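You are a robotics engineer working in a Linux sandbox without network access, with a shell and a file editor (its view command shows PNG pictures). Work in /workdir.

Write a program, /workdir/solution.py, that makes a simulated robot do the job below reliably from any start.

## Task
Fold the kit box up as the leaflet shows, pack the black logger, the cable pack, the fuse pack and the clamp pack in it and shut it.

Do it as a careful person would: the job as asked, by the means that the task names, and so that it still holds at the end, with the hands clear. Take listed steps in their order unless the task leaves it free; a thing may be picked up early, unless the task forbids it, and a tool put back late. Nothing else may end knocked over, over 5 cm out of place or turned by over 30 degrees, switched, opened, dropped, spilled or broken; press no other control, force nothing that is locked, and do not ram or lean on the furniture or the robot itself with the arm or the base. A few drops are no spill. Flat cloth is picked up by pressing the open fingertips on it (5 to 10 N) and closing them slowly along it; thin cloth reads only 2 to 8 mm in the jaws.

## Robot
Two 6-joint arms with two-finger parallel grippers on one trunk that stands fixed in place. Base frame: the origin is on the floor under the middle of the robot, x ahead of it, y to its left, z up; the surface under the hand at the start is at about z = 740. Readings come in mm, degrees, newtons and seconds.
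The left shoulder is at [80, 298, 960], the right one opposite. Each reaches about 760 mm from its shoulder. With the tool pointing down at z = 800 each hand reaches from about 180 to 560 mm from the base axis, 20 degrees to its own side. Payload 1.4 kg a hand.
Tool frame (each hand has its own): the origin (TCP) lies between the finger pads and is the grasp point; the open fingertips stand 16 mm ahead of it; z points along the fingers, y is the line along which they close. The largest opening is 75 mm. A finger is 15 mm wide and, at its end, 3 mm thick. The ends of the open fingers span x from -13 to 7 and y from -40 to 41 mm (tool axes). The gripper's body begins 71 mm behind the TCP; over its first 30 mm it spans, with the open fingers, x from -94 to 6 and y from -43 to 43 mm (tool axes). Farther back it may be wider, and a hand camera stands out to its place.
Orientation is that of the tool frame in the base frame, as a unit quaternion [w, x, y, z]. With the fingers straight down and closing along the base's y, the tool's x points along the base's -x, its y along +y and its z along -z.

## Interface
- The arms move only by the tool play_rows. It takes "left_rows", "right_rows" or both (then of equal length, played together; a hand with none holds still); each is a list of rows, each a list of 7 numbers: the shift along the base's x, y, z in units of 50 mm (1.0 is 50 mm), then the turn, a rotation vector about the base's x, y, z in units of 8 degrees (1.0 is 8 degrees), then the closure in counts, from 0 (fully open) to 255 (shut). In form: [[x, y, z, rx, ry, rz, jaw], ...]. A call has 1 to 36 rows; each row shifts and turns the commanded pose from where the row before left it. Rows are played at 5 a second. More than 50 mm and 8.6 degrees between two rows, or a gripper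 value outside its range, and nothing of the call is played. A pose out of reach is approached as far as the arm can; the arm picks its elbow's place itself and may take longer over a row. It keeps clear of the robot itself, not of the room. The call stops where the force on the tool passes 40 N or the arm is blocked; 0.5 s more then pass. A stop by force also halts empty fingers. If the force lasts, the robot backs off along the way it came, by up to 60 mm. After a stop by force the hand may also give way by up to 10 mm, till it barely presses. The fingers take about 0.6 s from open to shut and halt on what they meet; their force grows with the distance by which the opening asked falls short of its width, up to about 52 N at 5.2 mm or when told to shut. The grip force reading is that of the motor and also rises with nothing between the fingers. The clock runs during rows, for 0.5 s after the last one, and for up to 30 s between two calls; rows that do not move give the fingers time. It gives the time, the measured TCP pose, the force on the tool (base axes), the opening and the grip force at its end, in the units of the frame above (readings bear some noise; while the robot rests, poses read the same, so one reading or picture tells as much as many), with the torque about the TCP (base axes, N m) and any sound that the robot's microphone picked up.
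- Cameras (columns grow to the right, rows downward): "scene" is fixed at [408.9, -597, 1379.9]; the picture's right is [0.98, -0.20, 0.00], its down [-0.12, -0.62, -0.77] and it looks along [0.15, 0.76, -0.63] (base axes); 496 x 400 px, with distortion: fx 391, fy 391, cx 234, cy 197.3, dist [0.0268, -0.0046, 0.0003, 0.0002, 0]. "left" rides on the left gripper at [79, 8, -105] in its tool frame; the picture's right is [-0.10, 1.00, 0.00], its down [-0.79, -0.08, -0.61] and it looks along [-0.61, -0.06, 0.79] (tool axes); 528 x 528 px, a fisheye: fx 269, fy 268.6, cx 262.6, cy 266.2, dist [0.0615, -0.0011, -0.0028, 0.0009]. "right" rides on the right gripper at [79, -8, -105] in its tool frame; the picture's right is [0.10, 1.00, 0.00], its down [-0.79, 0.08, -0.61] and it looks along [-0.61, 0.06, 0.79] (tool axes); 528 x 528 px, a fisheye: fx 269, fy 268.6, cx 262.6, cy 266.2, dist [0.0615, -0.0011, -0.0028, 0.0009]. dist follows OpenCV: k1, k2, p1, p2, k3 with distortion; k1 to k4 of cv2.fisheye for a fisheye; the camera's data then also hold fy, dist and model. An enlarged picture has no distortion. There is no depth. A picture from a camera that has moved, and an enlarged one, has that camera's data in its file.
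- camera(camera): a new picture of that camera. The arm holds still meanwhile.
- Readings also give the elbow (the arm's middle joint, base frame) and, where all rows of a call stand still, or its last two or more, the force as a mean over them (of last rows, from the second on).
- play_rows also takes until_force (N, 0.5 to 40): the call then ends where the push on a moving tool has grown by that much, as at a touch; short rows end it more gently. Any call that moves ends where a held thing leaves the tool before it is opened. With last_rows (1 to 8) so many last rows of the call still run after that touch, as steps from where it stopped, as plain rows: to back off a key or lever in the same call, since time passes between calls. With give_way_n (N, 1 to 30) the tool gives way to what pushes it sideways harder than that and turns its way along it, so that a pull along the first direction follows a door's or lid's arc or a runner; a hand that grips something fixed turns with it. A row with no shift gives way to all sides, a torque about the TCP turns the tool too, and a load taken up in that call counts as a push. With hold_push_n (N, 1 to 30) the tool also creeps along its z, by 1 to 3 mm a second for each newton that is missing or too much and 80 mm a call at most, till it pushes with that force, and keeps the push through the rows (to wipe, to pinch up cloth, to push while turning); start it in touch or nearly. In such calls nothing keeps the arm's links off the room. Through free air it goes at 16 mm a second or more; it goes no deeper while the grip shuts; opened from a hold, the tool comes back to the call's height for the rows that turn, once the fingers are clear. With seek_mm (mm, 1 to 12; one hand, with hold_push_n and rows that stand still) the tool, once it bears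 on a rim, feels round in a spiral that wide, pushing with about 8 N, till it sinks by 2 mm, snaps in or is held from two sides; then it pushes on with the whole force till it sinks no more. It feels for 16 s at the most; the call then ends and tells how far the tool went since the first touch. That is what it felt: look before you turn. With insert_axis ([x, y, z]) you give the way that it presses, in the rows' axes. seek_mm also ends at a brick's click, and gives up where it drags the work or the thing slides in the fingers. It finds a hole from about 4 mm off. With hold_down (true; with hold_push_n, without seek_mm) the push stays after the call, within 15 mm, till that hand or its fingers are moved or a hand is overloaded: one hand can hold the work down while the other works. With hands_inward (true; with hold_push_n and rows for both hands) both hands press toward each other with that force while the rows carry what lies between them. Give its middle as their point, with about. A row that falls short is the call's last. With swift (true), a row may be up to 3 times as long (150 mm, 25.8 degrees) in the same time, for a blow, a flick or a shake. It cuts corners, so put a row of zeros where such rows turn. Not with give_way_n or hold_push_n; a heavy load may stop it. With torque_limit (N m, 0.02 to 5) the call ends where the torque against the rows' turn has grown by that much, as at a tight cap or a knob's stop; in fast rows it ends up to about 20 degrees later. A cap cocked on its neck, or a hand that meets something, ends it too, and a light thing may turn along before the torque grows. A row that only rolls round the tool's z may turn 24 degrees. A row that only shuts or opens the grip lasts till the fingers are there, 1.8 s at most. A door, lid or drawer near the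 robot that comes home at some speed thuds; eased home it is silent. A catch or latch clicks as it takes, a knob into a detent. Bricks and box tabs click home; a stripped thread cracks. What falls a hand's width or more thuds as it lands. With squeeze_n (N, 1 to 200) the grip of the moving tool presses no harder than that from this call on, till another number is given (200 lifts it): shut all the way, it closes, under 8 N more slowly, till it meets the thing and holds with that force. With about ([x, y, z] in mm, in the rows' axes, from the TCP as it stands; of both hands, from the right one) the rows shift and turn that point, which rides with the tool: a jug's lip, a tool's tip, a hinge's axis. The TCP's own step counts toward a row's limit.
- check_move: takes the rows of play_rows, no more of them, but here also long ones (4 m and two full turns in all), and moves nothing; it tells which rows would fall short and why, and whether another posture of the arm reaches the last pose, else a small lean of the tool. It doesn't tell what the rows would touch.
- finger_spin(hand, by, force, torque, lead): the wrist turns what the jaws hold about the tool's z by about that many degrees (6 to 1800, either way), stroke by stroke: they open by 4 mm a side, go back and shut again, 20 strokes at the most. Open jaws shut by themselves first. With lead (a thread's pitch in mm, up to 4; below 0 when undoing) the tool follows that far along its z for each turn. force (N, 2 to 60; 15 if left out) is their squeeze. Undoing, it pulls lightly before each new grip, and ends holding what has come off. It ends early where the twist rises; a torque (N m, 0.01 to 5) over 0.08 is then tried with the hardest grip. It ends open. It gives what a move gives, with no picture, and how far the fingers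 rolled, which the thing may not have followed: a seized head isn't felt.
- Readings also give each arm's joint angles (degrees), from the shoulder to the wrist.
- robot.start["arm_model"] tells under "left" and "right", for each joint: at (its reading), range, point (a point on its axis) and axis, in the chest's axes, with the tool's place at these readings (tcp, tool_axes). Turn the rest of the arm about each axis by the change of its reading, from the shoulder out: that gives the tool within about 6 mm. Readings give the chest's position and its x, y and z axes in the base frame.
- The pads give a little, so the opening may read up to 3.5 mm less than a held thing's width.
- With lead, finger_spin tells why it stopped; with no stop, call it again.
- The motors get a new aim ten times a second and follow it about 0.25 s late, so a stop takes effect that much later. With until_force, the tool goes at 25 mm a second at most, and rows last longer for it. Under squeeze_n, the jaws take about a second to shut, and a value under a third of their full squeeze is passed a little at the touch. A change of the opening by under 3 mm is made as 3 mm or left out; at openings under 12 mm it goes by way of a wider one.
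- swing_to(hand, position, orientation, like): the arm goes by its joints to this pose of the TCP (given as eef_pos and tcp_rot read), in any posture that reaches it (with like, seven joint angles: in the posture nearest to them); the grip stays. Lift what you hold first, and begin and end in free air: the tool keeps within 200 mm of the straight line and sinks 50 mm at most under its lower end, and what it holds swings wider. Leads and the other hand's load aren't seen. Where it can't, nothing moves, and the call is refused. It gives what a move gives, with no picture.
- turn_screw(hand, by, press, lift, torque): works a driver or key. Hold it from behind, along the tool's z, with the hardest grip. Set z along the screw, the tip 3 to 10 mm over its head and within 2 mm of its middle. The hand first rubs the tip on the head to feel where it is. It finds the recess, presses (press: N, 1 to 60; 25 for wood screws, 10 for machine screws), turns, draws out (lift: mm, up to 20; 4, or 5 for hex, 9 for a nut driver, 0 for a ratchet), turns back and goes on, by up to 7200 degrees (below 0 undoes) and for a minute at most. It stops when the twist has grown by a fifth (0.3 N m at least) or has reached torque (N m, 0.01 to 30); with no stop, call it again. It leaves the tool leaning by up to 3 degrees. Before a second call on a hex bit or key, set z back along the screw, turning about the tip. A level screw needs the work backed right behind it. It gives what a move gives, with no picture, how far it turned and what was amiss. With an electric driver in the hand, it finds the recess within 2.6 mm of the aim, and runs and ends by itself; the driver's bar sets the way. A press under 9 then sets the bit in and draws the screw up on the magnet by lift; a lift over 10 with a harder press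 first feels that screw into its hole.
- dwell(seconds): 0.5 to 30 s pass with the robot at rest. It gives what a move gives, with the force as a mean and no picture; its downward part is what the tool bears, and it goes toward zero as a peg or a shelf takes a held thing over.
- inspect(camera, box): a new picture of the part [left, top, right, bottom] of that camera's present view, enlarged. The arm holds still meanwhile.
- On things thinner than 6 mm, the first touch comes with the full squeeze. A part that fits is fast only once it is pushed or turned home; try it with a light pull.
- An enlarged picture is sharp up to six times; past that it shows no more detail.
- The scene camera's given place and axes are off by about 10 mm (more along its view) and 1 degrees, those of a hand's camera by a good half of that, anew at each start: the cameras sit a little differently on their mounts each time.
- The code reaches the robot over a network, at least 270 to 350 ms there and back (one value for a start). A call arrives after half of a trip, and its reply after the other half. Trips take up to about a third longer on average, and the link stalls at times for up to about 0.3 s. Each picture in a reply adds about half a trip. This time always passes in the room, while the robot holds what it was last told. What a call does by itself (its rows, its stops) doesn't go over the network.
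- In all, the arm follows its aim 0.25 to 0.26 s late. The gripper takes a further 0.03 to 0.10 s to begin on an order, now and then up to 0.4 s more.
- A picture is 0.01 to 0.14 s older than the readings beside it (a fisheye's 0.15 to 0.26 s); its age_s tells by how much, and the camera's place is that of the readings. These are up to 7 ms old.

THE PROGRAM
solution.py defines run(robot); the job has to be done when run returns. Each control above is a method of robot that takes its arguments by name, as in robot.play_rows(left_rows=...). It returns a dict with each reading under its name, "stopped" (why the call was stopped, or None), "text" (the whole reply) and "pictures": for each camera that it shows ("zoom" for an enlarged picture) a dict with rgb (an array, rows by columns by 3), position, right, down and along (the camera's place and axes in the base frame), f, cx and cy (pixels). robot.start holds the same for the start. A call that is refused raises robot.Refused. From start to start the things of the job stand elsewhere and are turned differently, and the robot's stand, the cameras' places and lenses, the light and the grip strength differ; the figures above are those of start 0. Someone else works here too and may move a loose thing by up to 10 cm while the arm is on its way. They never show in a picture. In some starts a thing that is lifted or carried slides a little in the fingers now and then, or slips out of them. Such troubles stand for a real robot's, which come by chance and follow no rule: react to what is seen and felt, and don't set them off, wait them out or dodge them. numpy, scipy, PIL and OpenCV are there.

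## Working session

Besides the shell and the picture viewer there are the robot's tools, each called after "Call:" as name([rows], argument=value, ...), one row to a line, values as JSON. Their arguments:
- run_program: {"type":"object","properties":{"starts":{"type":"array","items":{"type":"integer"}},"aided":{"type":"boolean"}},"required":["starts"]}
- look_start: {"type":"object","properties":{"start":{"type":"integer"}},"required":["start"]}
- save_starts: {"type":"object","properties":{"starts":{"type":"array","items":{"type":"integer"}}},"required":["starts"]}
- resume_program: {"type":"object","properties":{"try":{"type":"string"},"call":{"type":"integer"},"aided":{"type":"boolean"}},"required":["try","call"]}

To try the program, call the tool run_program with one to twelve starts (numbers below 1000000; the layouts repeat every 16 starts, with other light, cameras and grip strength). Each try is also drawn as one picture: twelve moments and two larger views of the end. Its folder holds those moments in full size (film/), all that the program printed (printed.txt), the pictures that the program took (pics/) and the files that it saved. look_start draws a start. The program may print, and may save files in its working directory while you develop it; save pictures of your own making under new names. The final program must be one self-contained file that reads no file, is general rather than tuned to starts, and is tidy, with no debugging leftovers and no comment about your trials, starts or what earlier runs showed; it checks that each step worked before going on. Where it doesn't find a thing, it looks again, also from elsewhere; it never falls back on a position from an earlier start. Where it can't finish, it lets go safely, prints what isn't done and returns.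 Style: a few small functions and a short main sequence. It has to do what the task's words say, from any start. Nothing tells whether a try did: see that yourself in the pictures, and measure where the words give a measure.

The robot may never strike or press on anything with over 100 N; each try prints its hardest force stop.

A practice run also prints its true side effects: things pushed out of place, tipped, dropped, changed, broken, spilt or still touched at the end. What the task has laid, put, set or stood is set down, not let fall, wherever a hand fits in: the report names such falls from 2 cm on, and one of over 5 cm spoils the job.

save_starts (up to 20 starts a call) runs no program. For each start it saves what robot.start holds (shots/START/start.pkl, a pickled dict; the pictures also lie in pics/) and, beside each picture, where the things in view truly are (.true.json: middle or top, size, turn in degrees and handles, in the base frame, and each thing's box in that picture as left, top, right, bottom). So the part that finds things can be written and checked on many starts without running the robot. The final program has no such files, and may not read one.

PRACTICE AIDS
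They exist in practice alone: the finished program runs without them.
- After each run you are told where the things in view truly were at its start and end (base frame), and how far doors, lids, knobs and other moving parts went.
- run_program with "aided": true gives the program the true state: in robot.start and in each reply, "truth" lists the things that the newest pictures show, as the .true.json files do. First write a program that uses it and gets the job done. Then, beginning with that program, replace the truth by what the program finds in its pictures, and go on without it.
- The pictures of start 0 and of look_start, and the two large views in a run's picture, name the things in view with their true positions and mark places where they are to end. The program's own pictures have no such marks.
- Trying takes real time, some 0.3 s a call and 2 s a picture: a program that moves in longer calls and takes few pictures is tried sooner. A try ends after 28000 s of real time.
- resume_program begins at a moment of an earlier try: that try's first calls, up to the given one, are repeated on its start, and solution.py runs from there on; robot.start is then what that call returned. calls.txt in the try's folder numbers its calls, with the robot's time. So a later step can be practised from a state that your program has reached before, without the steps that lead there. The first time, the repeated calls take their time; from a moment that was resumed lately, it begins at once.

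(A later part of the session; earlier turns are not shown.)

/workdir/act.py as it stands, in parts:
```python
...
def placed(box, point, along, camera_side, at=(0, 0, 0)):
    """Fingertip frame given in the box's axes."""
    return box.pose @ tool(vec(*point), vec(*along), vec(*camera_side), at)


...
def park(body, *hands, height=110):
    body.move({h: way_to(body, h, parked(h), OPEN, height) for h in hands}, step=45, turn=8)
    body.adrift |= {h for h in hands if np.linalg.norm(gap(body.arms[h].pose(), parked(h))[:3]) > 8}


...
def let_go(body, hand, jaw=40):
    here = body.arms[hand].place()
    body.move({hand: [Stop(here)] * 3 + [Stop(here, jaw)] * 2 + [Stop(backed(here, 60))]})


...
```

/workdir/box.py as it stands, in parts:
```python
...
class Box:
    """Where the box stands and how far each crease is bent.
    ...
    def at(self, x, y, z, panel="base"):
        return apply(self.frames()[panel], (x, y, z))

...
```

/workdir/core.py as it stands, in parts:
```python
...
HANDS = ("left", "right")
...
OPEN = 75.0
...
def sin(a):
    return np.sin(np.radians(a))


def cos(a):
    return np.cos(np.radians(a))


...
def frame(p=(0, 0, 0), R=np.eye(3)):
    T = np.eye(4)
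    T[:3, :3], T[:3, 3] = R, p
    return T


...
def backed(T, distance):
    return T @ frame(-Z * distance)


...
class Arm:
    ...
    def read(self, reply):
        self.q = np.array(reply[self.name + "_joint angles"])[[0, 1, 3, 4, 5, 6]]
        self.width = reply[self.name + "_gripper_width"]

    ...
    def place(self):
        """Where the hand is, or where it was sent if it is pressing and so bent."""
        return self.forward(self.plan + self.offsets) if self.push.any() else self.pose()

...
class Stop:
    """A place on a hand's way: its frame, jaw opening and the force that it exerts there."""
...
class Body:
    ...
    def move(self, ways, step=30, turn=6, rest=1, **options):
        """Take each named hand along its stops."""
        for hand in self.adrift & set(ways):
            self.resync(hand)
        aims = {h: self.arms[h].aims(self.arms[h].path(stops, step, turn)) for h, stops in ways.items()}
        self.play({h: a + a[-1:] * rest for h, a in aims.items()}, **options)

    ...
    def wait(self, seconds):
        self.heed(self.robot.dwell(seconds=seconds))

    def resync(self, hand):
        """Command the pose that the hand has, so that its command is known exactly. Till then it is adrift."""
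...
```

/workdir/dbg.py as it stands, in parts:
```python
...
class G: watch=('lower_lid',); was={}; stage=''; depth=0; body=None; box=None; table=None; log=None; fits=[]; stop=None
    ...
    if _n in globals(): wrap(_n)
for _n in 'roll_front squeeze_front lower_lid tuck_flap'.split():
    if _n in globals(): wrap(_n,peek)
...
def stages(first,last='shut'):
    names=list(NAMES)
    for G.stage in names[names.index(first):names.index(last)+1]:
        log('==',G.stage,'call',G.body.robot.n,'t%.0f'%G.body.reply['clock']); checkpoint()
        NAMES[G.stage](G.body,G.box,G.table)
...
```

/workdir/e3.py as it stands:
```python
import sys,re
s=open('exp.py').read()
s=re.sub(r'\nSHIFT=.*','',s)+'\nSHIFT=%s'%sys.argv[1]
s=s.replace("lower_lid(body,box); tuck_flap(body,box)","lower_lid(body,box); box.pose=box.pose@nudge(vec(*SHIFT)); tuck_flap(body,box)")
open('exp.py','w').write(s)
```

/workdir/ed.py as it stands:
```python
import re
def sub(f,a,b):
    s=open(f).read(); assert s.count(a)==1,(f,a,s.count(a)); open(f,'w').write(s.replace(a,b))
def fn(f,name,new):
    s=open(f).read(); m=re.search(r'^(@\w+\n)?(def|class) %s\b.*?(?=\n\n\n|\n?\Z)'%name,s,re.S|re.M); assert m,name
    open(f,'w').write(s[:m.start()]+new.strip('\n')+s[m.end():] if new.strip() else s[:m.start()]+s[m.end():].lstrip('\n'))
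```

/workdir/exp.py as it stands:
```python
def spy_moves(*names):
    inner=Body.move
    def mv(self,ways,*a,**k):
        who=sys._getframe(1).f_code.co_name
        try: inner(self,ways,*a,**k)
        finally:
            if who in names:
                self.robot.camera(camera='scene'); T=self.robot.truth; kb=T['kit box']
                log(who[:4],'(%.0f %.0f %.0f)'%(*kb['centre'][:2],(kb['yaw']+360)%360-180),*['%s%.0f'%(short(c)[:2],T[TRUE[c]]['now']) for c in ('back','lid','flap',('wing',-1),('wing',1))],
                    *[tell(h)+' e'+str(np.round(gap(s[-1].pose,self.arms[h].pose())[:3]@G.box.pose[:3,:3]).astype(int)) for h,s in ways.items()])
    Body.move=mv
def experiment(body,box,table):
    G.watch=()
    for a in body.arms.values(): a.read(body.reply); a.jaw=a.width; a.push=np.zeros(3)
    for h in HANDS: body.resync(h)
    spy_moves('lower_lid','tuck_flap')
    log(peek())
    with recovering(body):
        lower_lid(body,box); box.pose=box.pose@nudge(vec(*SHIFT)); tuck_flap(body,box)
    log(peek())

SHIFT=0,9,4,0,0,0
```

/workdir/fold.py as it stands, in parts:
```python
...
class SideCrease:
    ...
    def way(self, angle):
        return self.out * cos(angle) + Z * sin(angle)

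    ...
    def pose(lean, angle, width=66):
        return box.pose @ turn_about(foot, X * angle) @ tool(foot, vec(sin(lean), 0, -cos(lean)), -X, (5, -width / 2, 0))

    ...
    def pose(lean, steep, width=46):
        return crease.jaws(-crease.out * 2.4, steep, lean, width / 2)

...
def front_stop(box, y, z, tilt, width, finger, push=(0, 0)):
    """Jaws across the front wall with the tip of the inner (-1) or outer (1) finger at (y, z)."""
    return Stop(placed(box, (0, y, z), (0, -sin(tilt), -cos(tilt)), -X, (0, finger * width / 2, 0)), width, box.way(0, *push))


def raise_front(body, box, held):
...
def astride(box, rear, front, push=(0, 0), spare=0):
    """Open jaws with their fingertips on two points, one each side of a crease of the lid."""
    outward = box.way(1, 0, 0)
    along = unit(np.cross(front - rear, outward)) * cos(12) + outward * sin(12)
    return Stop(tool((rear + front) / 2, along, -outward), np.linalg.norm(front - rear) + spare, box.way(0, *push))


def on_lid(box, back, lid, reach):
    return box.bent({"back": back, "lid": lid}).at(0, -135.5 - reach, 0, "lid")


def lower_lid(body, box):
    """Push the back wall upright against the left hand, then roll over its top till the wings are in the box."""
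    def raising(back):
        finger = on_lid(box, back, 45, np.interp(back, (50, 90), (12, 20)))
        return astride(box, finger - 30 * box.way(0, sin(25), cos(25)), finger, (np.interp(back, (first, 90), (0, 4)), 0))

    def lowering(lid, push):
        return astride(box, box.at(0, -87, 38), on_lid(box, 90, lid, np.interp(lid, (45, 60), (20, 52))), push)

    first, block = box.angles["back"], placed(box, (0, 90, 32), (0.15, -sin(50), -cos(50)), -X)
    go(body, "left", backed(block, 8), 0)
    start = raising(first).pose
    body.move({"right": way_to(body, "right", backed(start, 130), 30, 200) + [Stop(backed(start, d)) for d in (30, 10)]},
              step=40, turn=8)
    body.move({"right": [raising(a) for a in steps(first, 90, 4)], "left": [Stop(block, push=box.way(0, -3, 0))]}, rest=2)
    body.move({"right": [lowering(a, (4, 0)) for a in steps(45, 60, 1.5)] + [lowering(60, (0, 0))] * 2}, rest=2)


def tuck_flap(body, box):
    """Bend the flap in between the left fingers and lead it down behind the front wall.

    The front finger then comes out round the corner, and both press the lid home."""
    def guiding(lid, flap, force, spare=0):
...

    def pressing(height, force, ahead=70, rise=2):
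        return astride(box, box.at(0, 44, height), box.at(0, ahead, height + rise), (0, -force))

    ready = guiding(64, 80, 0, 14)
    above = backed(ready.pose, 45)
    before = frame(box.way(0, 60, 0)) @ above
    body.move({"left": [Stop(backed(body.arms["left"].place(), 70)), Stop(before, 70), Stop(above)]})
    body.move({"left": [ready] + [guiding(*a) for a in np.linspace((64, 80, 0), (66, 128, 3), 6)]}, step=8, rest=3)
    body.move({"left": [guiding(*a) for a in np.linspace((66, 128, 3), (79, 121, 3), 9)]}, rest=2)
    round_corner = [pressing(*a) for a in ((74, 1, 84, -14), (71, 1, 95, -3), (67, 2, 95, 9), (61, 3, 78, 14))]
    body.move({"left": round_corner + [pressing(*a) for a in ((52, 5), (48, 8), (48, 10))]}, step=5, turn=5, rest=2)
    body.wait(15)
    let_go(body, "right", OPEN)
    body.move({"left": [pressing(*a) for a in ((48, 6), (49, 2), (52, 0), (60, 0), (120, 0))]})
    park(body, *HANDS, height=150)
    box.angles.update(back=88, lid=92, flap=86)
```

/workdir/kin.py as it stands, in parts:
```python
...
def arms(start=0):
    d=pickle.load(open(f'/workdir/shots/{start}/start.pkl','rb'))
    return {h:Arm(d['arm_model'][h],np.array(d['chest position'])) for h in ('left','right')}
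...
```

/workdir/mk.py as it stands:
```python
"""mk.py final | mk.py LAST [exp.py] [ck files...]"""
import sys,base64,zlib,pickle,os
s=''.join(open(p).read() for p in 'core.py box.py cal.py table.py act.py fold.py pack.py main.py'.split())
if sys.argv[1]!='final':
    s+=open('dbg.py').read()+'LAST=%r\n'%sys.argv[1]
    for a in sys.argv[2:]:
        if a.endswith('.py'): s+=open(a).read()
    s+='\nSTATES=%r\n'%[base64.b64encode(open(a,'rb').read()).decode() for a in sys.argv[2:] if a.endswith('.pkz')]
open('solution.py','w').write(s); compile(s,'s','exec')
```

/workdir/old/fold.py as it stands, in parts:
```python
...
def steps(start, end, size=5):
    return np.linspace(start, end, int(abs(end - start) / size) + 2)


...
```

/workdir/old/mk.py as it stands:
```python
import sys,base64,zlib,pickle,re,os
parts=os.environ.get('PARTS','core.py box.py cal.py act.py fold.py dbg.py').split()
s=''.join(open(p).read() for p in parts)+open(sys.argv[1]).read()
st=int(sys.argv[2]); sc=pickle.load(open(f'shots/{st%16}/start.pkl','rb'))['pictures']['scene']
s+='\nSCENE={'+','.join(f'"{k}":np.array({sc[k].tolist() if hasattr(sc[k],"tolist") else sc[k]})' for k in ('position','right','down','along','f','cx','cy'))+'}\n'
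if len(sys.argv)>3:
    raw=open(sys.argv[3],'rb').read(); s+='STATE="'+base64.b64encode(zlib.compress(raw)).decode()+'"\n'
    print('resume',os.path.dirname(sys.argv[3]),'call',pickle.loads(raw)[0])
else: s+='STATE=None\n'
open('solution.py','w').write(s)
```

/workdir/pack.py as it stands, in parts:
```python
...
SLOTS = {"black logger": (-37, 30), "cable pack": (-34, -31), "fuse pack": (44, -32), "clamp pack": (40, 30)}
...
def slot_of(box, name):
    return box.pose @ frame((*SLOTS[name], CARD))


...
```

Call:
resume_program(try="runs/111_start1013", call=471, aided=true)

```text
start 1013: the program ran to its end; ended at 1393 s after 27 calls; force stops 0; side effects: none; picture: runs/118_start1013/film.png
truly, at the start (base frame, mm): kit box middle [400.0, 219.0, 741.0], turned -159.0 degrees; black logger middle [360.0, -154.0, 749.0], turned -137.0 degrees; kit box inside top [401.0, 218.0, 743.0], turned -159.0 degrees; cable pack middle [562.0, -183.0, 749.0], turned 24.0 degrees; fuse pack middle [475.0, 432.0, 748.0], turned -168.0 degrees; clamp pack middle [317.0, 485.0, 749.0], turned 112.0 degrees; kit box right back ear middle [331.0, 74.0, 741.0], turned to 0.0 degrees (shut 90.0, open 0.0); kit box right lid wing middle [380.0, -24.0, 741.0], turned to 0.0 degrees (shut 90.0, open 0.0); kit box right front ear middle [252.0, 283.0, 741.0], turned to -0.0 degrees (shut 90.0, open 0.0); kit box right side middle [292.0, 178.0, 741.0], turned to 0.0 degrees (shut 90.0, open 0.0); kit box front wall middle [360.0, 323.0, 741.0], turned to -0.0 degrees (shut 90.0, open 0.0); kit box wall top middle [350.0, 349.0, 741.0], turned to -0.0 degrees (shut 90.0, open 0.0); kit box inner wall middle [340.0, 375.0, 741.0], turned to -0.0 degrees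 (shut 90.0, open 0.0); kit box lid middle [478.0, 16.0, 741.0], turned to 0.0 degrees (shut 90.0, open 0.0); kit box back wall middle [440.0, 115.0, 741.0], turned to -0.0 degrees (shut 90.0, open 0.0); kit box lid flap middle [514.0, -78.0, 741.0], turned to 0.0 degrees (shut 90.0, open 0.0)
truly, at the end (base frame, mm): kit box middle [384.0, 29.0, 741.0], turned -173.0 degrees; black logger middle [343.0, 54.0, 752.0], turned -172.0 degrees; kit box inside top [384.0, 28.0, 743.0], turned -173.0 degrees; cable pack middle [353.0, -8.0, 752.0], turned 8.0 degrees; fuse pack middle [433.0, 4.0, 751.0], turned -173.0 degrees; clamp pack middle [414.0, 67.0, 752.0], turned 7.0 degrees; kit box lid flap middle [374.0, 102.0, 810.0], turned to 88.8 degrees (shut 90.0, open 0.0); kit box wall top middle [373.0, 112.0, 790.0], turned to 95.0 degrees (shut 90.0, open 0.0); kit box right front ear middle [311.0, 104.0, 766.0], turned to 89.6 degrees (shut 90.0, open 0.0); folded blue t-shirt middle [457.0, -436.0, 769.0], turned -89.0 degrees; kit box front wall middle [373.0, 115.0, 766.0], turned to 89.4 degrees (shut 90.0, open 0.0); kit box inner wall middle [374.0, 108.0, 766.0], turned to 84.5 degrees (shut 90.0, open 0.0); folded blue t-shirt middle [474.0, -431.0, 749.0], turned -91.0 degrees; kit box right back ear middle [330.0, -62.0, 766.0], turned to 89.3 degrees (shut 90.0, open 0.0); kit box right lid wing middle [298.0, 16.0, 792.0], turned to 90.7 degrees (shut 90.0, open 0.0); kit box lid middle [385.0, 19.0, 810.0], turned to 80.2 degrees (shut 90.0, open 0.0)
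truly, parts that move: kit box right back ear turns from 90 (shut) to 0 (open) degrees: 0 at the start, 0 to 90.1 on the way, 89.3 at the end; kit box right lid wing turns from 90 (shut) to 0 (open) degrees: 0 at the start, 0 to 91.3 on the way, 90.7 at the end; kit box right front ear turns from 90 (shut) to 0 (open) degrees: -0 at the start, -0 to 89.7 on the way, 89.6 at the end; kit box right side turns from 90 (shut) to 0 (open) degrees: 0 at the start, 0 to 89.7 on the way, 89.7 at the end; kit box front wall turns from 90 (shut) to 0 (open) degrees: -0 at the start, -0 to 90.1 on the way, 89.4 at the end; kit box wall top turns from 90 (shut) to 0 (open) degrees: -0 at the start, -0 to 95 on the way, 95 at the end; kit box inner wall turns from 90 (shut) to 0 (open) degrees: -0 at the start, -0 to 92.6 on the way, 84.5 at the end; kit box lid turns from 90 (shut) to 0 (open) degrees: 0 at the start, 0 to 83.3 on the way, 80.2 at the end
DONE shut 498
```

```bash
cd /workdir; cat $(ls -dt runs/*|head -1)/log.txt | cut -c1-200 | tail -n +6
```

```text
474 lower_lid  /(382 26 7) back=/90 lid=/61
tuck (382 26 7) ba90 li61 fl82 w-91 w+94  l(-11 64 147) w70.2 F(-3 2 0) e[-1 -1 -2]
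tuck (382 27 7) ba86 li72 fl103 w-91 w+94  l(-5 47 97) w25.6 F(-1 2 3) e[-5  0 -1]
tuck (382 27 7) ba86 li83 fl98 w-91 w+94  l(-5 54 65) w28.8 F(-1 0 2) e[-5 -1 -2]
tuck (383 29 7) ba86 li80 fl89 w-91 w+94  l(2 49 79) w27.4 F(-2 -0 28) e[ 2 -8 30]
tuck (384 29 7) ba86 li80 fl89 w-91 w+94  l(1 53 124) w27.4 F(-0 -0 -2) e[ 1 -4  3]
483 tuck_flap  /(384 29 7) top=/95 back=/86~ lid=/80 flap=/89
/(384 29 7) 
```

```bash
cd /workdir && cat > e1.py <<'EOF'
from ed import *
sub('fold.py','((74, 1, 84, -14), (71, 1, 95, -3), (67, 2, 95, 9), (61, 3, 78, 14))','((67, 2, 84, -6), (61, 2, 95, 4), (56, 3, 92, 12), (53, 3, 76, 11))')
EOF
python3 e1.py && python3 mk.py shut exp.py v/ck_0471.pkz && echo BUILT
```

```text
BUILT
```

Call:
resume_program(try="runs/111_start1013", call=471, aided=true)

```text
start 1013: the program ran to its end; ended at 1392 s after 27 calls; force stops 0; side effects: none; picture: runs/119_start1013/film.png
truly, at the start (base frame, mm): kit box middle [400.0, 219.0, 741.0], turned -159.0 degrees; black logger middle [360.0, -154.0, 749.0], turned -137.0 degrees; kit box inside top [401.0, 218.0, 743.0], turned -159.0 degrees; cable pack middle [562.0, -183.0, 749.0], turned 24.0 degrees; fuse pack middle [475.0, 432.0, 748.0], turned -168.0 degrees; clamp pack middle [317.0, 485.0, 749.0], turned 112.0 degrees; kit box right back ear middle [331.0, 74.0, 741.0], turned to 0.0 degrees (shut 90.0, open 0.0); kit box right lid wing middle [380.0, -24.0, 741.0], turned to 0.0 degrees (shut 90.0, open 0.0); kit box right front ear middle [252.0, 283.0, 741.0], turned to -0.0 degrees (shut 90.0, open 0.0); kit box right side middle [292.0, 178.0, 741.0], turned to 0.0 degrees (shut 90.0, open 0.0); kit box front wall middle [360.0, 323.0, 741.0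], turned to -0.0 degrees (shut 90.0, open 0.0); kit box wall top middle [350.0, 349.0, 741.0], turned to -0.0 degrees (shut 90.0, open 0.0); kit box inner wall middle [340.0, 375.0, 741.0], turned to -0.0 degrees (shut 90.0, open 0.0); kit box lid middle [478.0, 16.0, 741.0], turned to 0.0 degrees (shut 90.0, open 0.0); kit box back wall middle [440.0, 115.0, 741.0], turned to -0.0 degrees (shut 90.0, open 0.0); kit box lid flap middle [514.0, -78.0, 741.0], turned to 0.0 degrees (shut 90.0, open 0.0)
truly, at the end (base frame, mm): kit box middle [383.0, 26.0, 741.0], turned -172.0 degrees; black logger middle [343.0, 51.0, 752.0], turned -172.0 degrees; kit box inside top [383.0, 24.0, 743.0], turned -172.0 degrees; cable pack middle [353.0, -12.0, 752.0], turned 8.0 degrees; fuse pack middle [433.0, 1.0, 751.0], turned -172.0 degrees; clamp pack middle [413.0, 64.0, 752.0], turned 7.0 degrees; kit box wall top middle [372.0, 109.0, 791.0], turned to 86.2 degrees (shut 90.0, open 0.0); folded blue t-shirt middle [457.0, -436.0, 769.0], turned -89.0 degrees; kit box right front ear middle [310.0, 100.0, 766.0], turned to 89.6 degrees (shut 90.0, open 0.0); kit box front wall middle [371.0, 112.0, 766.0], turned to 89.4 degrees (shut 90.0, open 0.0); kit box lid flap middle [373.0, 100.0, 772.0], turned to 87.5 degrees (shut 90.0, open 0.0); kit box inner wall middle [372.0, 105.0, 767.0], turned to 92.9 degrees (shut 90.0, open 0.0); folded blue t-shirt middle [474.0, -431.0, 749.0], turned -91.0 degrees; kit box right back ear middle [331.0, -66.0, 766.0], turned to 89.4 degrees (shut 90.0, open 0.0); kit box back wall middle [395.0, -61.0, 766.0], turned to 87.4 degrees (shut 90.0, open 0.0); kit box lid middle [384.0, 19.0, 791.0], turned to 92.1 degrees (shut 90.0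, open 0.0)
truly, parts that move: kit box right back ear turns from 90 (shut) to 0 (open) degrees: 0 at the start, 0 to 90.1 on the way, 89.4 at the end; kit box right lid wing turns from 90 (shut) to 0 (open) degrees: 0 at the start, 0 to 91.3 on the way, 91.2 at the end; kit box right front ear turns from 90 (shut) to 0 (open) degrees: -0 at the start, -0 to 90 on the way, 89.6 at the end; kit box right side turns from 90 (shut) to 0 (open) degrees: 0 at the start, 0 to 89.7 on the way, 89.6 at the end; kit box front wall turns from 90 (shut) to 0 (open) degrees: -0 at the start, -0 to 90.5 on the way, 89.4 at the end; kit box wall top turns from 90 (shut) to 0 (open) degrees: -0 at the start, -0 to 87.2 on the way, 86.2 at the end; kit box inner wall turns from 90 (shut) to 0 (open) degrees: -0 at the start, -0 to 92.9 on the way, 92.9 at the end; kit box lid turns from 90 (shut) to 0 (open) degrees: 0 at the start, 0 to 92.2 on the way, 92.1 at the end
DONE shut 498
```

```bash
cd /workdir; cat $(ls -dt runs/*|head -1)/log.txt | cut -c1-200 | tail -n +6;  python3 e3.py "0,-9,-4,0,0,0" && python3 mk.py shut exp.py v/ck_0471.pkz && echo BUILT
```

```text
474 lower_lid  /(382 26 8) back=/90 lid=/61
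tuck (382 27 8) ba90 li61 fl82 w-91 w+94  l(-10 64 147) w69.6 F(-2 3 -1) e[-1 -1 -2]
tuck (382 27 8) ba86 li72 fl101 w-91 w+94  l(-5 48 97) w26.8 F(-0 2 3) e[-5  1 -2]
tuck (382 27 8) ba86 li83 fl98 w-91 w+94  l(-4 55 65) w27.6 F(-1 -0 2) e[-4 -1 -2]
tuck (383 28 8) ba90 li92 fl88 w-91 w+94  l(-6 65 45) w25.8 F(1 -0 13) e[-6  8 -4]
tuck (383 26 8) ba87 li92 fl88 w-91 w+94  l(5 56 126) w24.8 F(0 1 -1) e[ 5 -1  5]
483 tuck_flap  /(383 26 8) back=/87 lid=/92 flap=/88
/(383 26 8) 
BUILT
```

Call:
resume_program(try="runs/111_start1013", call=471, aided=true)

```text
start 1013: the program ran to its end; ended at 1393 s after 27 calls; force stops 0; side effects: none; picture: runs/120_start1013/film.png
truly, at the start (base frame, mm): kit box middle [400.0, 219.0, 741.0], turned -159.0 degrees; black logger middle [360.0, -154.0, 749.0], turned -137.0 degrees; kit box inside top [401.0, 218.0, 743.0], turned -159.0 degrees; cable pack middle [562.0, -183.0, 749.0], turned 24.0 degrees; fuse pack middle [475.0, 432.0, 748.0], turned -168.0 degrees; clamp pack middle [317.0, 485.0, 749.0], turned 112.0 degrees; kit box right back ear middle [331.0, 74.0, 741.0], turned to 0.0 degrees (shut 90.0, open 0.0); kit box right lid wing middle [380.0, -24.0, 741.0], turned to 0.0 degrees (shut 90.0, open 0.0); kit box right front ear middle [252.0, 283.0, 741.0], turned to -0.0 degrees (shut 90.0, open 0.0); kit box right side middle [292.0, 178.0, 741.0], turned to 0.0 degrees (shut 90.0, open 0.0); kit box front wall middle [360.0, 323.0, 741.0], turned to -0.0 degrees (shut 90.0, open 0.0); kit box wall top middle [350.0, 349.0, 741.0], turned to -0.0 degrees (shut 90.0, open 0.0); kit box inner wall middle [340.0, 375.0, 741.0], turned to -0.0 degrees (shut 90.0, open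 0.0); kit box lid middle [478.0, 16.0, 741.0], turned to 0.0 degrees (shut 90.0, open 0.0); kit box back wall middle [440.0, 115.0, 741.0], turned to -0.0 degrees (shut 90.0, open 0.0); kit box lid flap middle [514.0, -78.0, 741.0], turned to 0.0 degrees (shut 90.0, open 0.0)
truly, at the end (base frame, mm): kit box middle [383.0, 28.0, 741.0], turned -173.0 degrees; black logger middle [343.0, 53.0, 752.0], turned -172.0 degrees; kit box inside top [383.0, 27.0, 743.0], turned -173.0 degrees; cable pack middle [352.0, -9.0, 752.0], turned 8.0 degrees; fuse pack middle [432.0, 4.0, 751.0], turned -173.0 degrees; clamp pack middle [413.0, 66.0, 752.0], turned 7.0 degrees; kit box wall top middle [372.0, 111.0, 791.0], turned to 86.5 degrees (shut 90.0, open 0.0); kit box right front ear middle [310.0, 103.0, 766.0], turned to 89.6 degrees (shut 90.0, open 0.0); folded blue t-shirt middle [457.0, -436.0, 769.0], turned -89.0 degrees; kit box front wall middle [372.0, 114.0, 766.0], turned to 89.4 degrees (shut 90.0, open 0.0); kit box inner wall middle [373.0, 107.0, 767.0], turned to 92.6 degrees (shut 90.0, open 0.0); kit box lid flap middle [373.0, 103.0, 766.0], turned to 85.7 degrees (shut 90.0, open 0.0); folded blue t-shirt middle [474.0, -431.0, 749.0], turned -91.0 degrees; kit box right back ear middle [329.0, -63.0, 766.0], turned to 89.4 degrees (shut 90.0, open 0.0); kit box back wall middle [394.0, -59.0, 766.0], turned to 87.5 degrees (shut 90.0, open 0.0); kit box lid middle [383.0, 21.0, 788.0], turned to 94.0 degrees (shut 90.0, open 0.0)
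truly, parts that move: kit box right back ear turns from 90 (shut) to 0 (open) degrees: 0 at the start, 0 to 90.1 on the way, 89.4 at the end; kit box right lid wing turns from 90 (shut) to 0 (open) degrees: 0 at the start, 0 to 91.3 on the way, 90.8 at the end; kit box right front ear turns from 90 (shut) to 0 (open) degrees: -0 at the start, -0 to 89.8 on the way, 89.6 at the end; kit box right side turns from 90 (shut) to 0 (open) degrees: 0 at the start, 0 to 89.7 on the way, 89.6 at the end; kit box front wall turns from 90 (shut) to 0 (open) degrees: -0 at the start, -0 to 90.2 on the way, 89.4 at the end; kit box wall top turns from 90 (shut) to 0 (open) degrees: -0 at the start, -0 to 87.2 on the way, 86.5 at the end; kit box inner wall turns from 90 (shut) to 0 (open) degrees: -0 at the start, -0 to 92.6 on the way, 92.6 at the end; kit box lid turns from 90 (shut) to 0 (open) degrees: 0 at the start, 0 to 94.2 on the way, 94 at the end
DONE shut 498
```

```bash
cd /workdir; cat $(ls -dt runs/*|head -1)/log.txt | cut -c1-200 | tail -n +6
```

```text
474 lower_lid  /(382 26 7) back=/90 lid=/61
tuck (381 26 7) ba90 li61 fl82 w-91 w+94  l(-11 65 147) w69.6 F(-2 3 -1) e[-1  0 -3]
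tuck (381 27 8) ba86 li77 fl128 w-91 w+94  l(-6 55 92) w25.4 F(-1 3 4) e[-6  8 -7]
tuck (382 26 7) ba87 li85 fl133 w-91 w+94  l(-4 57 64) w30.6 F(-0 2 2) e[-4  1 -3]
tuck (382 28 7) ba88 li94 fl86 w-91 w+94  l(0 55 54) w26.4 F(0 0 18) e[ 0 -2  5]
tuck (383 28 7) ba88 li94 fl86 w-91 w+94  l(3 54 126) w26.4 F(1 -0 -1) e[ 3 -3  5]
483 tuck_flap  /(383 28 7) back=/88 lid=/94 flap=/86
/(383 28 7) 
```

```bash
cd /workdir && cat > e1.py <<'EOF'
from ed import *
sub('fold.py','''ahead=70, rise=2):
        return astride(box, box.at(0, 44, height)''','''ahead=65, rise=2):
        return astride(box, box.at(0, 41, height)''')
sub('fold.py','(53, 3, 76, 11))','(53, 3, 72, 11))')
EOF
python3 e1.py && cat > exp.py <<'EOF'
_tuck=tuck_flap
def tuck_flap(body,box,done=[]):
    if done: return _tuck(body,box)
    done.append(1)
    _tuck(body,Box(box.pose@frame((0,22,0)),box.angles))
    box.angles.update(back=88,lid=92,flap=86)
def experiment(body,box,table):
    G.watch=()
    for a in body.arms.values(): a.read(body.reply); a.jaw=a.width; a.push=np.zeros(3)
    for h in HANDS: body.resync(h)
    table.packs={n:slot_of(box,n) for n in SLOTS}
    stages('shut')
EOF
python3 mk.py shut exp.py v/ck_0471.pkz && echo BUILT
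```

```text
BUILT
```

Call:
resume_program(try="runs/111_start1013", call=471, aided=true)

```text
start 1013: the program ran to its end; ended at 1597 s after 85 calls; force stops 0; side effects: none; picture: runs/121_start1013/film.png
truly, at the start (base frame, mm): kit box middle [400.0, 219.0, 741.0], turned -159.0 degrees; black logger middle [360.0, -154.0, 749.0], turned -137.0 degrees; kit box inside top [401.0, 218.0, 743.0], turned -159.0 degrees; cable pack middle [562.0, -183.0, 749.0], turned 24.0 degrees; fuse pack middle [475.0, 432.0, 748.0], turned -168.0 degrees; clamp pack middle [317.0, 485.0, 749.0], turned 112.0 degrees; kit box right back ear middle [331.0, 74.0, 741.0], turned to 0.0 degrees (shut 90.0, open 0.0); kit box right lid wing middle [380.0, -24.0, 741.0], turned to 0.0 degrees (shut 90.0, open 0.0); kit box right front ear middle [252.0, 283.0, 741.0], turned to -0.0 degrees (shut 90.0, open 0.0); kit box right side middle [292.0, 178.0, 741.0], turned to 0.0 degrees (shut 90.0, open 0.0); kit box front wall middle [360.0, 323.0, 741.0], turned to -0.0 degrees (shut 90.0, open 0.0); kit box wall top middle [350.0, 349.0, 741.0], turned to -0.0 degrees (shut 90.0, open 0.0); kit box inner wall middle [340.0, 375.0, 741.0], turned to -0.0 degrees (shut 90.0, open 0.0); kit box lid middle [478.0, 16.0, 741.0], turned to 0.0 degrees (shut 90.0, open 0.0); kit box back wall middle [440.0, 115.0, 741.0], turned to -0.0 degrees (shut 90.0, open 0.0); kit box lid flap middle [514.0, -78.0, 741.0], turned to 0.0 degrees (shut 90.0, open 0.0)
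truly, at the end (base frame, mm): kit box middle [380.0, 23.0, 741.0], turned -174.0 degrees; kit box inside top [380.0, 21.0, 743.0], turned -174.0 degrees; kit box wall top middle [371.0, 106.0, 791.0], turned to 85.9 degrees (shut 90.0, open 0.0); folded blue t-shirt middle [457.0, -436.0, 769.0], turned -89.0 degrees; kit box right front ear middle [309.0, 99.0, 766.0], turned to 89.6 degrees (shut 90.0, open 0.0); kit box front wall middle [370.0, 109.0, 766.0], turned to 89.4 degrees (shut 90.0, open 0.0); kit box inner wall middle [371.0, 102.0, 767.0], turned to 93.2 degrees (shut 90.0, open 0.0); kit box lid flap middle [372.0, 97.0, 770.0], turned to 87.0 degrees (shut 90.0, open 0.0); folded blue t-shirt middle [474.0, -431.0, 749.0], turned -91.0 degrees; kit box right back ear middle [325.0, -67.0, 766.0], turned to 89.4 degrees (shut 90.0, open 0.0); kit box back wall middle [390.0, -65.0, 766.0], turned to 87.4 degrees (shut 90.0, open 0.0); kit box lid middle [381.0, 16.0, 790.0], turned to 92.7 degrees (shut 90.0, open 0.0); kit box right lid wing middle [294.0, 9.0, 771.0], turned to 90.9 degrees (shut 90.0, open 0.0); kit box right side middle [289.0, 13.0, 766.0], turned to 89.5 degrees (shut 90.0, open 0.0); kit box left lid wing middle [465.0, 28.0, 771.0], turned to 94.0 degrees (shut 90.0, open 0.0); kit box left side middle [471.0, 33.0, 766.0], turned to 89.5 degrees (shut 90.0, open 0.0)
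truly, parts that move: kit box right back ear turns from 90 (shut) to 0 (open) degrees: 0 at the start, 0 to 90.1 on the way, 89.4 at the end; kit box right lid wing turns from 90 (shut) to 0 (open) degrees: 0 at the start, 0 to 91.3 on the way, 90.9 at the end; kit box right front ear turns from 90 (shut) to 0 (open) degrees: -0 at the start, -0 to 90 on the way, 89.6 at the end; kit box right side turns from 90 (shut) to 0 (open) degrees: 0 at the start, 0 to 89.7 on the way, 89.5 at the end; kit box front wall turns from 90 (shut) to 0 (open) degrees: -0 at the start, -0 to 90.5 on the way, 89.4 at the end; kit box wall top turns from 90 (shut) to 0 (open) degrees: -0 at the start, -0 to 89.2 on the way, 85.9 at the end; kit box inner wall turns from 90 (shut) to 0 (open) degrees: -0 at the start, -0 to 94 on the way, 93.2 at the end; kit box lid turns from 90 (shut) to 0 (open) degrees: 0 at the start, 0 to 93 on the way, 92.7 at the end
DONE shut 556
```

```bash
cd /workdir; cat $(ls -dt runs/*|head -1)/log.txt | cut -c1-200
```

```text
resumed 471 shut
== shut call 473 t1326
474 lower_lid  /(378 26 7) top=/87 back=/90 lid=/61 flap=/82 w-=/91 w+=/94~
480 tuck_flap  /(377 34 8) back=/85~ lid=/51 flap=/-2
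489 look  (380 39 9)/(377 34 8) back=51/85~ lid=49/51 flap=2/-2 a97
w9.0 w2.0 496 turn_flap  
503 look  (403 85 1)/(399 75 0) back=13/10 lid=35/35~ flap=71/81 a98
507 press_front  
w8.8 513 raise_back 85 
523 look  (386 93 -0)/(384 84 -2) back=40/41~ lid=46/44 a98
w9.0 531 look  (380 32 9)/(377 26 7)  a98
536 lower_lid  /(378 22 7) back=/90 lid=/62
542 tuck_flap  /(380 23 6) back=/87 lid=/93 flap=/87
551 look  (383 30 8)/(380 23 6) flap=69/87 a98
```

```bash
cd /workdir && cat > e1.py <<'EOF'
from ed import *
fn('fold.py','tuck_flap','''
def tuck_flap(body, box):
    """Bend the flap in between the left fingers and lead it down behind the front wall.

    The front finger then comes out round the corner, and both press the lid home."""
    def guiding(lid, flap, force, spare=0):
        face = box.bent({"back": 90, "lid": lid, "flap": flap}).at(0, -325, 0, "flap")
        return astride(box, on_lid(box, 90, lid, 135), face, (-force, -1), spare)

    def pressing(height, force, ahead=60, rise=2):
        return astride(box, box.at(0, 38, height), box.at(0, ahead, height + rise), (0, -force))

    first = np.clip(box.angles["back"] + box.angles["lid"] - 90, 64, 75)
    ready, bent = guiding(first, 80, 0, 14), (first + 2, 128, 3)
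    above = backed(ready.pose, 45)
    before = frame(box.way(0, 60, 0)) @ above
    body.move({"left": [Stop(backed(body.arms["left"].place(), 70)), Stop(before, 70), Stop(above)]})
    body.move({"left": [ready] + [guiding(*a) for a in np.linspace((first, 80, 0), bent, 6)]}, step=8, rest=3)
    body.move({"left": [guiding(*a) for a in np.linspace(bent, (79, 121, 3), 9)]}, rest=2)
    round_corner = [pressing(*a) for a in ((67, 2, 84, -6), (61, 2, 95, 4), (56, 3, 92, 12), (53, 3, 68, 11))]
    body.move({"left": round_corner + [pressing(*a) for a in ((52, 5), (48, 8), (48, 10))]}, step=5, turn=5, rest=2)
    body.wait(15)
    let_go(body, "right", OPEN)
    body.move({"left": [pressing(*a) for a in ((48, 6), (49, 2), (52, 0), (60, 0), (120, 0))]})
    park(body, *HANDS, height=150)
    box.angles.update(back=88, lid=92, flap=86)
''')
sub('exp.py','frame((0,22,0))','frame((0,12,9))')
EOF
python3 e1.py && python3 mk.py shut exp.py v/ck_0471.pkz && echo BUILT; awk 'length>125{print FILENAME": "FNR": "length}' core.py box.py cal.py table.py act.py fold.py pack.py main.py
```

```text
BUILT
fold.py: 148: 126
```

Call:
resume_program(try="runs/111_start1013", call=471, aided=true)

```text
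start 1013: the program ran to its end; ended at 1600 s after 85 calls; force stops 0; side effects: none; picture: runs/122_start1013/film.png
truly, at the start (base frame, mm): kit box middle [400.0, 219.0, 741.0], turned -159.0 degrees; black logger middle [360.0, -154.0, 749.0], turned -137.0 degrees; kit box inside top [401.0, 218.0, 743.0], turned -159.0 degrees; cable pack middle [562.0, -183.0, 749.0], turned 24.0 degrees; fuse pack middle [475.0, 432.0, 748.0], turned -168.0 degrees; clamp pack middle [317.0, 485.0, 749.0], turned 112.0 degrees; kit box right back ear middle [331.0, 74.0, 741.0], turned to 0.0 degrees (shut 90.0, open 0.0); kit box right lid wing middle [380.0, -24.0, 741.0], turned to 0.0 degrees (shut 90.0, open 0.0); kit box right front ear middle [252.0, 283.0, 741.0], turned to -0.0 degrees (shut 90.0, open 0.0); kit box right side middle [292.0, 178.0, 741.0], turned to 0.0 degrees (shut 90.0, open 0.0); kit box front wall middle [360.0, 323.0, 741.0], turned to -0.0 degrees (shut 90.0, open 0.0); kit box wall top middle [350.0, 349.0, 741.0], turned to -0.0 degrees (shut 90.0, open 0.0); kit box inner wall middle [340.0, 375.0, 741.0], turned to -0.0 degrees (shut 90.0, open 0.0); kit box lid middle [478.0, 16.0, 741.0], turned to 0.0 degrees (shut 90.0, open 0.0); kit box back wall middle [440.0, 115.0, 741.0], turned to -0.0 degrees (shut 90.0, open 0.0); kit box lid flap middle [514.0, -78.0, 741.0], turned to 0.0 degrees (shut 90.0, open 0.0)
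truly, at the end (base frame, mm): kit box middle [379.0, 17.0, 741.0], turned -175.0 degrees; kit box inside top [379.0, 16.0, 743.0], turned -175.0 degrees; kit box wall top middle [372.0, 100.0, 791.0], turned to 86.9 degrees (shut 90.0, open 0.0); folded blue t-shirt middle [457.0, -436.0, 769.0], turned -89.0 degrees; kit box right front ear middle [310.0, 95.0, 766.0], turned to 89.6 degrees (shut 90.0, open 0.0); kit box front wall middle [372.0, 104.0, 766.0], turned to 89.4 degrees (shut 90.0, open 0.0); kit box inner wall middle [372.0, 97.0, 767.0], turned to 92.3 degrees (shut 90.0, open 0.0); kit box lid flap middle [373.0, 92.0, 770.0], turned to 86.8 degrees (shut 90.0, open 0.0); folded blue t-shirt middle [474.0, -431.0, 749.0], turned -91.0 degrees; kit box right back ear middle [322.0, -71.0, 766.0], turned to 89.4 degrees (shut 90.0, open 0.0); kit box back wall middle [387.0, -70.0, 766.0], turned to 87.4 degrees (shut 90.0, open 0.0); kit box lid middle [380.0, 10.0, 790.0], turned to 92.9 degrees (shut 90.0, open 0.0); kit box right side middle [288.0, 9.0, 766.0], turned to 89.5 degrees (shut 90.0, open 0.0); kit box right lid wing middle [293.0, 6.0, 771.0], turned to 90.8 degrees (shut 90.0, open 0.0); kit box left lid wing middle [465.0, 21.0, 771.0], turned to 94.0 degrees (shut 90.0, open 0.0); kit box left side middle [470.0, 25.0, 766.0], turned to 89.5 degrees (shut 90.0, open 0.0)
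truly, parts that move: kit box right back ear turns from 90 (shut) to 0 (open) degrees: 0 at the start, 0 to 90.2 on the way, 89.4 at the end; kit box right lid wing turns from 90 (shut) to 0 (open) degrees: 0 at the start, 0 to 91.3 on the way, 90.8 at the end; kit box right front ear turns from 90 (shut) to 0 (open) degrees: -0 at the start, -0 to 90 on the way, 89.6 at the end; kit box right side turns from 90 (shut) to 0 (open) degrees: 0 at the start, 0 to 89.7 on the way, 89.5 at the end; kit box front wall turns from 90 (shut) to 0 (open) degrees: -0 at the start, -0 to 90.5 on the way, 89.4 at the end; kit box wall top turns from 90 (shut) to 0 (open) degrees: -0 at the start, -0 to 89.5 on the way, 86.9 at the end; kit box inner wall turns from 90 (shut) to 0 (open) degrees: -0 at the start, -0 to 94.5 on the way, 92.3 at the end; kit box lid turns from 90 (shut) to 0 (open) degrees: 0 at the start, 0 to 93 on the way, 92.9 at the end
DONE shut 556
```

```bash
cd /workdir; cat $(ls -dt runs/*|head -1)/log.txt | cut -c1-200
```

```text
resumed 471 shut
== shut call 473 t1326
474 lower_lid  /(378 26 7) top=/87 back=/90 lid=/61 flap=/82 w-=/91 w+=/94~
479 tuck_flap  /(377 33 7) back=/84~ lid=/46 flap=/29
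488 look  (380 40 9)/(377 33 7) back=50/84~ lid=44/46 flap=29/29 a98
w9.0 w2.2 496 turn_flap  
503 look  (403 84 1)/(400 75 0) back=12/12 lid=36/35~ flap=80/80 a98
507 press_front  
w9.0 513 raise_back 85 
523 look  (386 92 -1)/(385 84 -2) back=43/40 lid=42/46 a98
w8.8 531 look  (380 29 9)/(376 24 7) lid=38/44 a98
536 lower_lid  /(377 15 6) back=/90 lid=/67
542 tuck_flap  /(379 17 5) back=/87 lid=/93 flap=/87
551 look  (382 25 6)/(379 17 5)  a98
```

```bash
cd /workdir && for d in runs/108_*; do grep -h -B40 -m1 lower_lid $d/log.txt | grep -E 'look|lower_lid' | tail -2 | grep -oE '/\([-0-9 t]+\)' | tr '\n' ' '; echo -n '| '; done; cat > e1.py <<'EOF'
from ed import *
sub('fold.py','''    body.move({"right": [lowering(a, (4, 0)) for a in steps(45, 60, 1.5)] + [lowering(60, (0, 0))] * 2}, rest=2)
''','''    body.move({"right": [lowering(a, (4, 0)) for a in steps(45, 60, 1.5)]})
    body.move({"right": [lowering(60, (0, 0))] * 2, "left": [Stop(block)] * 2}, rest=2)
''')
sub('fold.py','''    """Jaws across the front wall with the tip of the inner (-1) or outer (1) finger at (y, z)."""
    return Stop(placed(box, (0, y, z), (0, -sin(tilt), -cos(tilt)), -X, (0, finger * width / 2, 0)), width, box.way(0, *push))
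''','''    """Jaws across the front wall with the tip of the inner (-1) or outer (1) finger at (y, z)."""
    pose = placed(box, (0, y, z), (0, -sin(tilt), -cos(tilt)), -X, (0, finger * width / 2, 0))
    return Stop(pose, width, box.way(0, *push))
''')
s=open('exp.py').read(); open('exp.py','w').write(s[s.index('def experiment'):])
EOF
python3 e1.py && python3 mk.py shut exp.py v/ck_0471.pkz && echo BUILT
```

```text
/(389 32 9) /(390 29 9) | /(379 35 10) /(379 32 10) | /(381 35 9) /(383 31 9) | /(378 22 8) /(379 18 8) | /(381 53 12) /(383 52 13) | /(374 34 9) /(376 29 9) | /(376 39 10) /(378 34 11) | /(370 42 10) /(370 40 10) | /(380 44 11) /(381 41 11) | /(388 28 9) /(392 22 10) | /(386 36 8) /(389 32 9) | /(372 30 9) /(374 29 9) | BUILT
```

Call:
resume_program(try="runs/111_start1013", call=471, aided=true)

```text
start 1013: the program ran to its end; ended at 1405 s after 24 calls; force stops 0; side effects: none; picture: runs/123_start1013/film.png
truly, at the start (base frame, mm): kit box middle [400.0, 219.0, 741.0], turned -159.0 degrees; black logger middle [360.0, -154.0, 749.0], turned -137.0 degrees; kit box inside top [401.0, 218.0, 743.0], turned -159.0 degrees; cable pack middle [562.0, -183.0, 749.0], turned 24.0 degrees; fuse pack middle [475.0, 432.0, 748.0], turned -168.0 degrees; clamp pack middle [317.0, 485.0, 749.0], turned 112.0 degrees; kit box right back ear middle [331.0, 74.0, 741.0], turned to 0.0 degrees (shut 90.0, open 0.0); kit box right lid wing middle [380.0, -24.0, 741.0], turned to 0.0 degrees (shut 90.0, open 0.0); kit box right front ear middle [252.0, 283.0, 741.0], turned to -0.0 degrees (shut 90.0, open 0.0); kit box right side middle [292.0, 178.0, 741.0], turned to 0.0 degrees (shut 90.0, open 0.0); kit box front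 wall middle [360.0, 323.0, 741.0], turned to -0.0 degrees (shut 90.0, open 0.0); kit box wall top middle [350.0, 349.0, 741.0], turned to -0.0 degrees (shut 90.0, open 0.0); kit box inner wall middle [340.0, 375.0, 741.0], turned to -0.0 degrees (shut 90.0, open 0.0); kit box lid middle [478.0, 16.0, 741.0], turned to 0.0 degrees (shut 90.0, open 0.0); kit box back wall middle [440.0, 115.0, 741.0], turned to -0.0 degrees (shut 90.0, open 0.0); kit box lid flap middle [514.0, -78.0, 741.0], turned to 0.0 degrees (shut 90.0, open 0.0)
truly, at the end (base frame, mm): kit box middle [380.0, 27.0, 741.0], turned -174.0 degrees; kit box inside top [380.0, 25.0, 743.0], turned -174.0 degrees; kit box wall top middle [371.0, 110.0, 791.0], turned to 86.8 degrees (shut 90.0, open 0.0); folded blue t-shirt middle [457.0, -436.0, 769.0], turned -89.0 degrees; kit box right front ear middle [309.0, 103.0, 766.0], turned to 89.6 degrees (shut 90.0, open 0.0); kit box front wall middle [370.0, 113.0, 766.0], turned to 89.4 degrees (shut 90.0, open 0.0); kit box inner wall middle [371.0, 106.0, 767.0], turned to 92.3 degrees (shut 90.0, open 0.0); kit box lid flap middle [372.0, 102.0, 771.0], turned to 87.2 degrees (shut 90.0, open 0.0); folded blue t-shirt middle [474.0, -431.0, 749.0], turned -91.0 degrees; kit box right back ear middle [326.0, -63.0, 766.0], turned to 89.4 degrees (shut 90.0, open 0.0); kit box back wall middle [390.0, -60.0, 766.0], turned to 87.4 degrees (shut 90.0, open 0.0); kit box lid middle [381.0, 20.0, 791.0], turned to 92.4 degrees (shut 90.0, open 0.0); kit box right lid wing middle [294.0, 13.0, 772.0], turned to 90.9 degrees (shut 90.0, open 0.0); kit box right side middle [289.0, 17.0, 766.0], turned to 89.6 degrees (shut 90.0, open 0.0); kit box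 left lid wing middle [466.0, 33.0, 772.0], turned to 94.1 degrees (shut 90.0, open 0.0); kit box left side middle [471.0, 37.0, 766.0], turned to 89.5 degrees (shut 90.0, open 0.0)
truly, parts that move: kit box right back ear turns from 90 (shut) to 0 (open) degrees: 0 at the start, 0 to 90.1 on the way, 89.4 at the end; kit box right lid wing turns from 90 (shut) to 0 (open) degrees: 0 at the start, 0 to 91.3 on the way, 90.9 at the end; kit box right front ear turns from 90 (shut) to 0 (open) degrees: -0 at the start, -0 to 89.6 on the way, 89.6 at the end; kit box right side turns from 90 (shut) to 0 (open) degrees: 0 at the start, 0 to 89.7 on the way, 89.6 at the end; kit box front wall turns from 90 (shut) to 0 (open) degrees: -0 at the start, -0 to 90 on the way, 89.4 at the end; kit box wall top turns from 90 (shut) to 0 (open) degrees: -0 at the start, -0 to 87.2 on the way, 86.8 at the end; kit box inner wall turns from 90 (shut) to 0 (open) degrees: -0 at the start, -0 to 92.3 on the way, 92.3 at the end; kit box lid turns from 90 (shut) to 0 (open) degrees: 0 at the start, 0 to 92.6 on the way, 92.4 at the end
DONE shut 495
```

```bash
cd /workdir; cat $(ls -dt runs/*|head -1)/log.txt | cut -c1-200; python3 mk.py final && echo BUILT && python3 -m pyflakes solution.py; wc solution.py; grep -n -i -E 'print|open\(|truth|debug|start[0-9]' solution.py
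```

```text
resumed 471 shut
== shut call 473 t1326
474 lower_lid  /(378 27 8) top=/87 back=/90 lid=/61 flap=/82 w-=/91 w+=/94~
481 tuck_flap  /(380 27 6) back=/87 lid=/92 flap=/87
490 look  (383 34 8)/(380 27 6)  a98
BUILT
 1842 10881 82704 solution.py
1842:        print(f"Stopped: {why}. Not done: {', '.join(to_do)}.")
python3.13: No module named pyflakes
```

```bash
cd /workdir && cat > e1.py <<'EOF'
from ed import *
fn('fold.py','tuck_flap','''
def tuck_flap(body, box):
    """Bend the flap in between the left fingers and lead it down behind the front wall."""
    def guiding(lid, flap, force, spare=0):
        face = box.bent({"back": 90, "lid": lid, "flap": flap}).at(0, -325, 0, "flap")
        return astride(box, on_lid(box, 90, lid, 135), face, (-force, -1), spare)

    first = np.clip(box.angles["back"] + box.angles["lid"] - 90, 64, 75)
    ready, bent = guiding(first, 80, 0, 14), (first + 2, 128, 3)
    above = backed(ready.pose, 45)
    before = frame(box.way(0, 60, 0)) @ above
    body.move({"left": [Stop(backed(body.arms["left"].place(), 70)), Stop(before, 70), Stop(above)]})
    body.move({"left": [ready] + [guiding(*a) for a in np.linspace((first, 80, 0), bent, 6)]}, step=8, rest=3)
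    body.move({"left": [guiding(*a) for a in np.linspace(bent, (79, 121, 3), 9)]}, rest=2)


def press_lid(body, box):
    """Bring the front finger out round the flap's corner and press the lid home, and again without the right hand."""
    def stop(height, force, ahead=60, rise=2):
        return astride(box, box.at(0, 38, height), box.at(0, ahead, height + rise), (0, -force))

    out = [stop(67, 2, 84, -6), stop(61, 2, 95, 4), stop(56, 3, 92, 12), stop(53, 3, 68, 11)]
    down, up = [stop(52, 5), stop(48, 8), stop(48, 10)], [stop(48, 6), stop(49, 2), stop(52, 0), stop(64, 0)]
    body.move({"left": out + down}, step=5, turn=5, rest=2)
    body.wait(15)
    let_go(body, "right", OPEN)
    body.move({"left": up + down}, step=5, rest=2)
    body.wait(10)
    body.move({"left": up + [stop(120, 0)]})
    park(body, *HANDS, height=150)
    box.angles.update(back=88, lid=92, flap=86)
''')
sub('main.py','''            tuck_flap(body, box)
''','''            tuck_flap(body, box)
            press_lid(body, box)
''')
sub('dbg.py','lower_lid tuck_flap','lower_lid tuck_flap press_lid')
EOF
python3 e1.py && python3 mk.py shut exp.py v/ck_0471.pkz && echo BUILT
```

```text
BUILT
```

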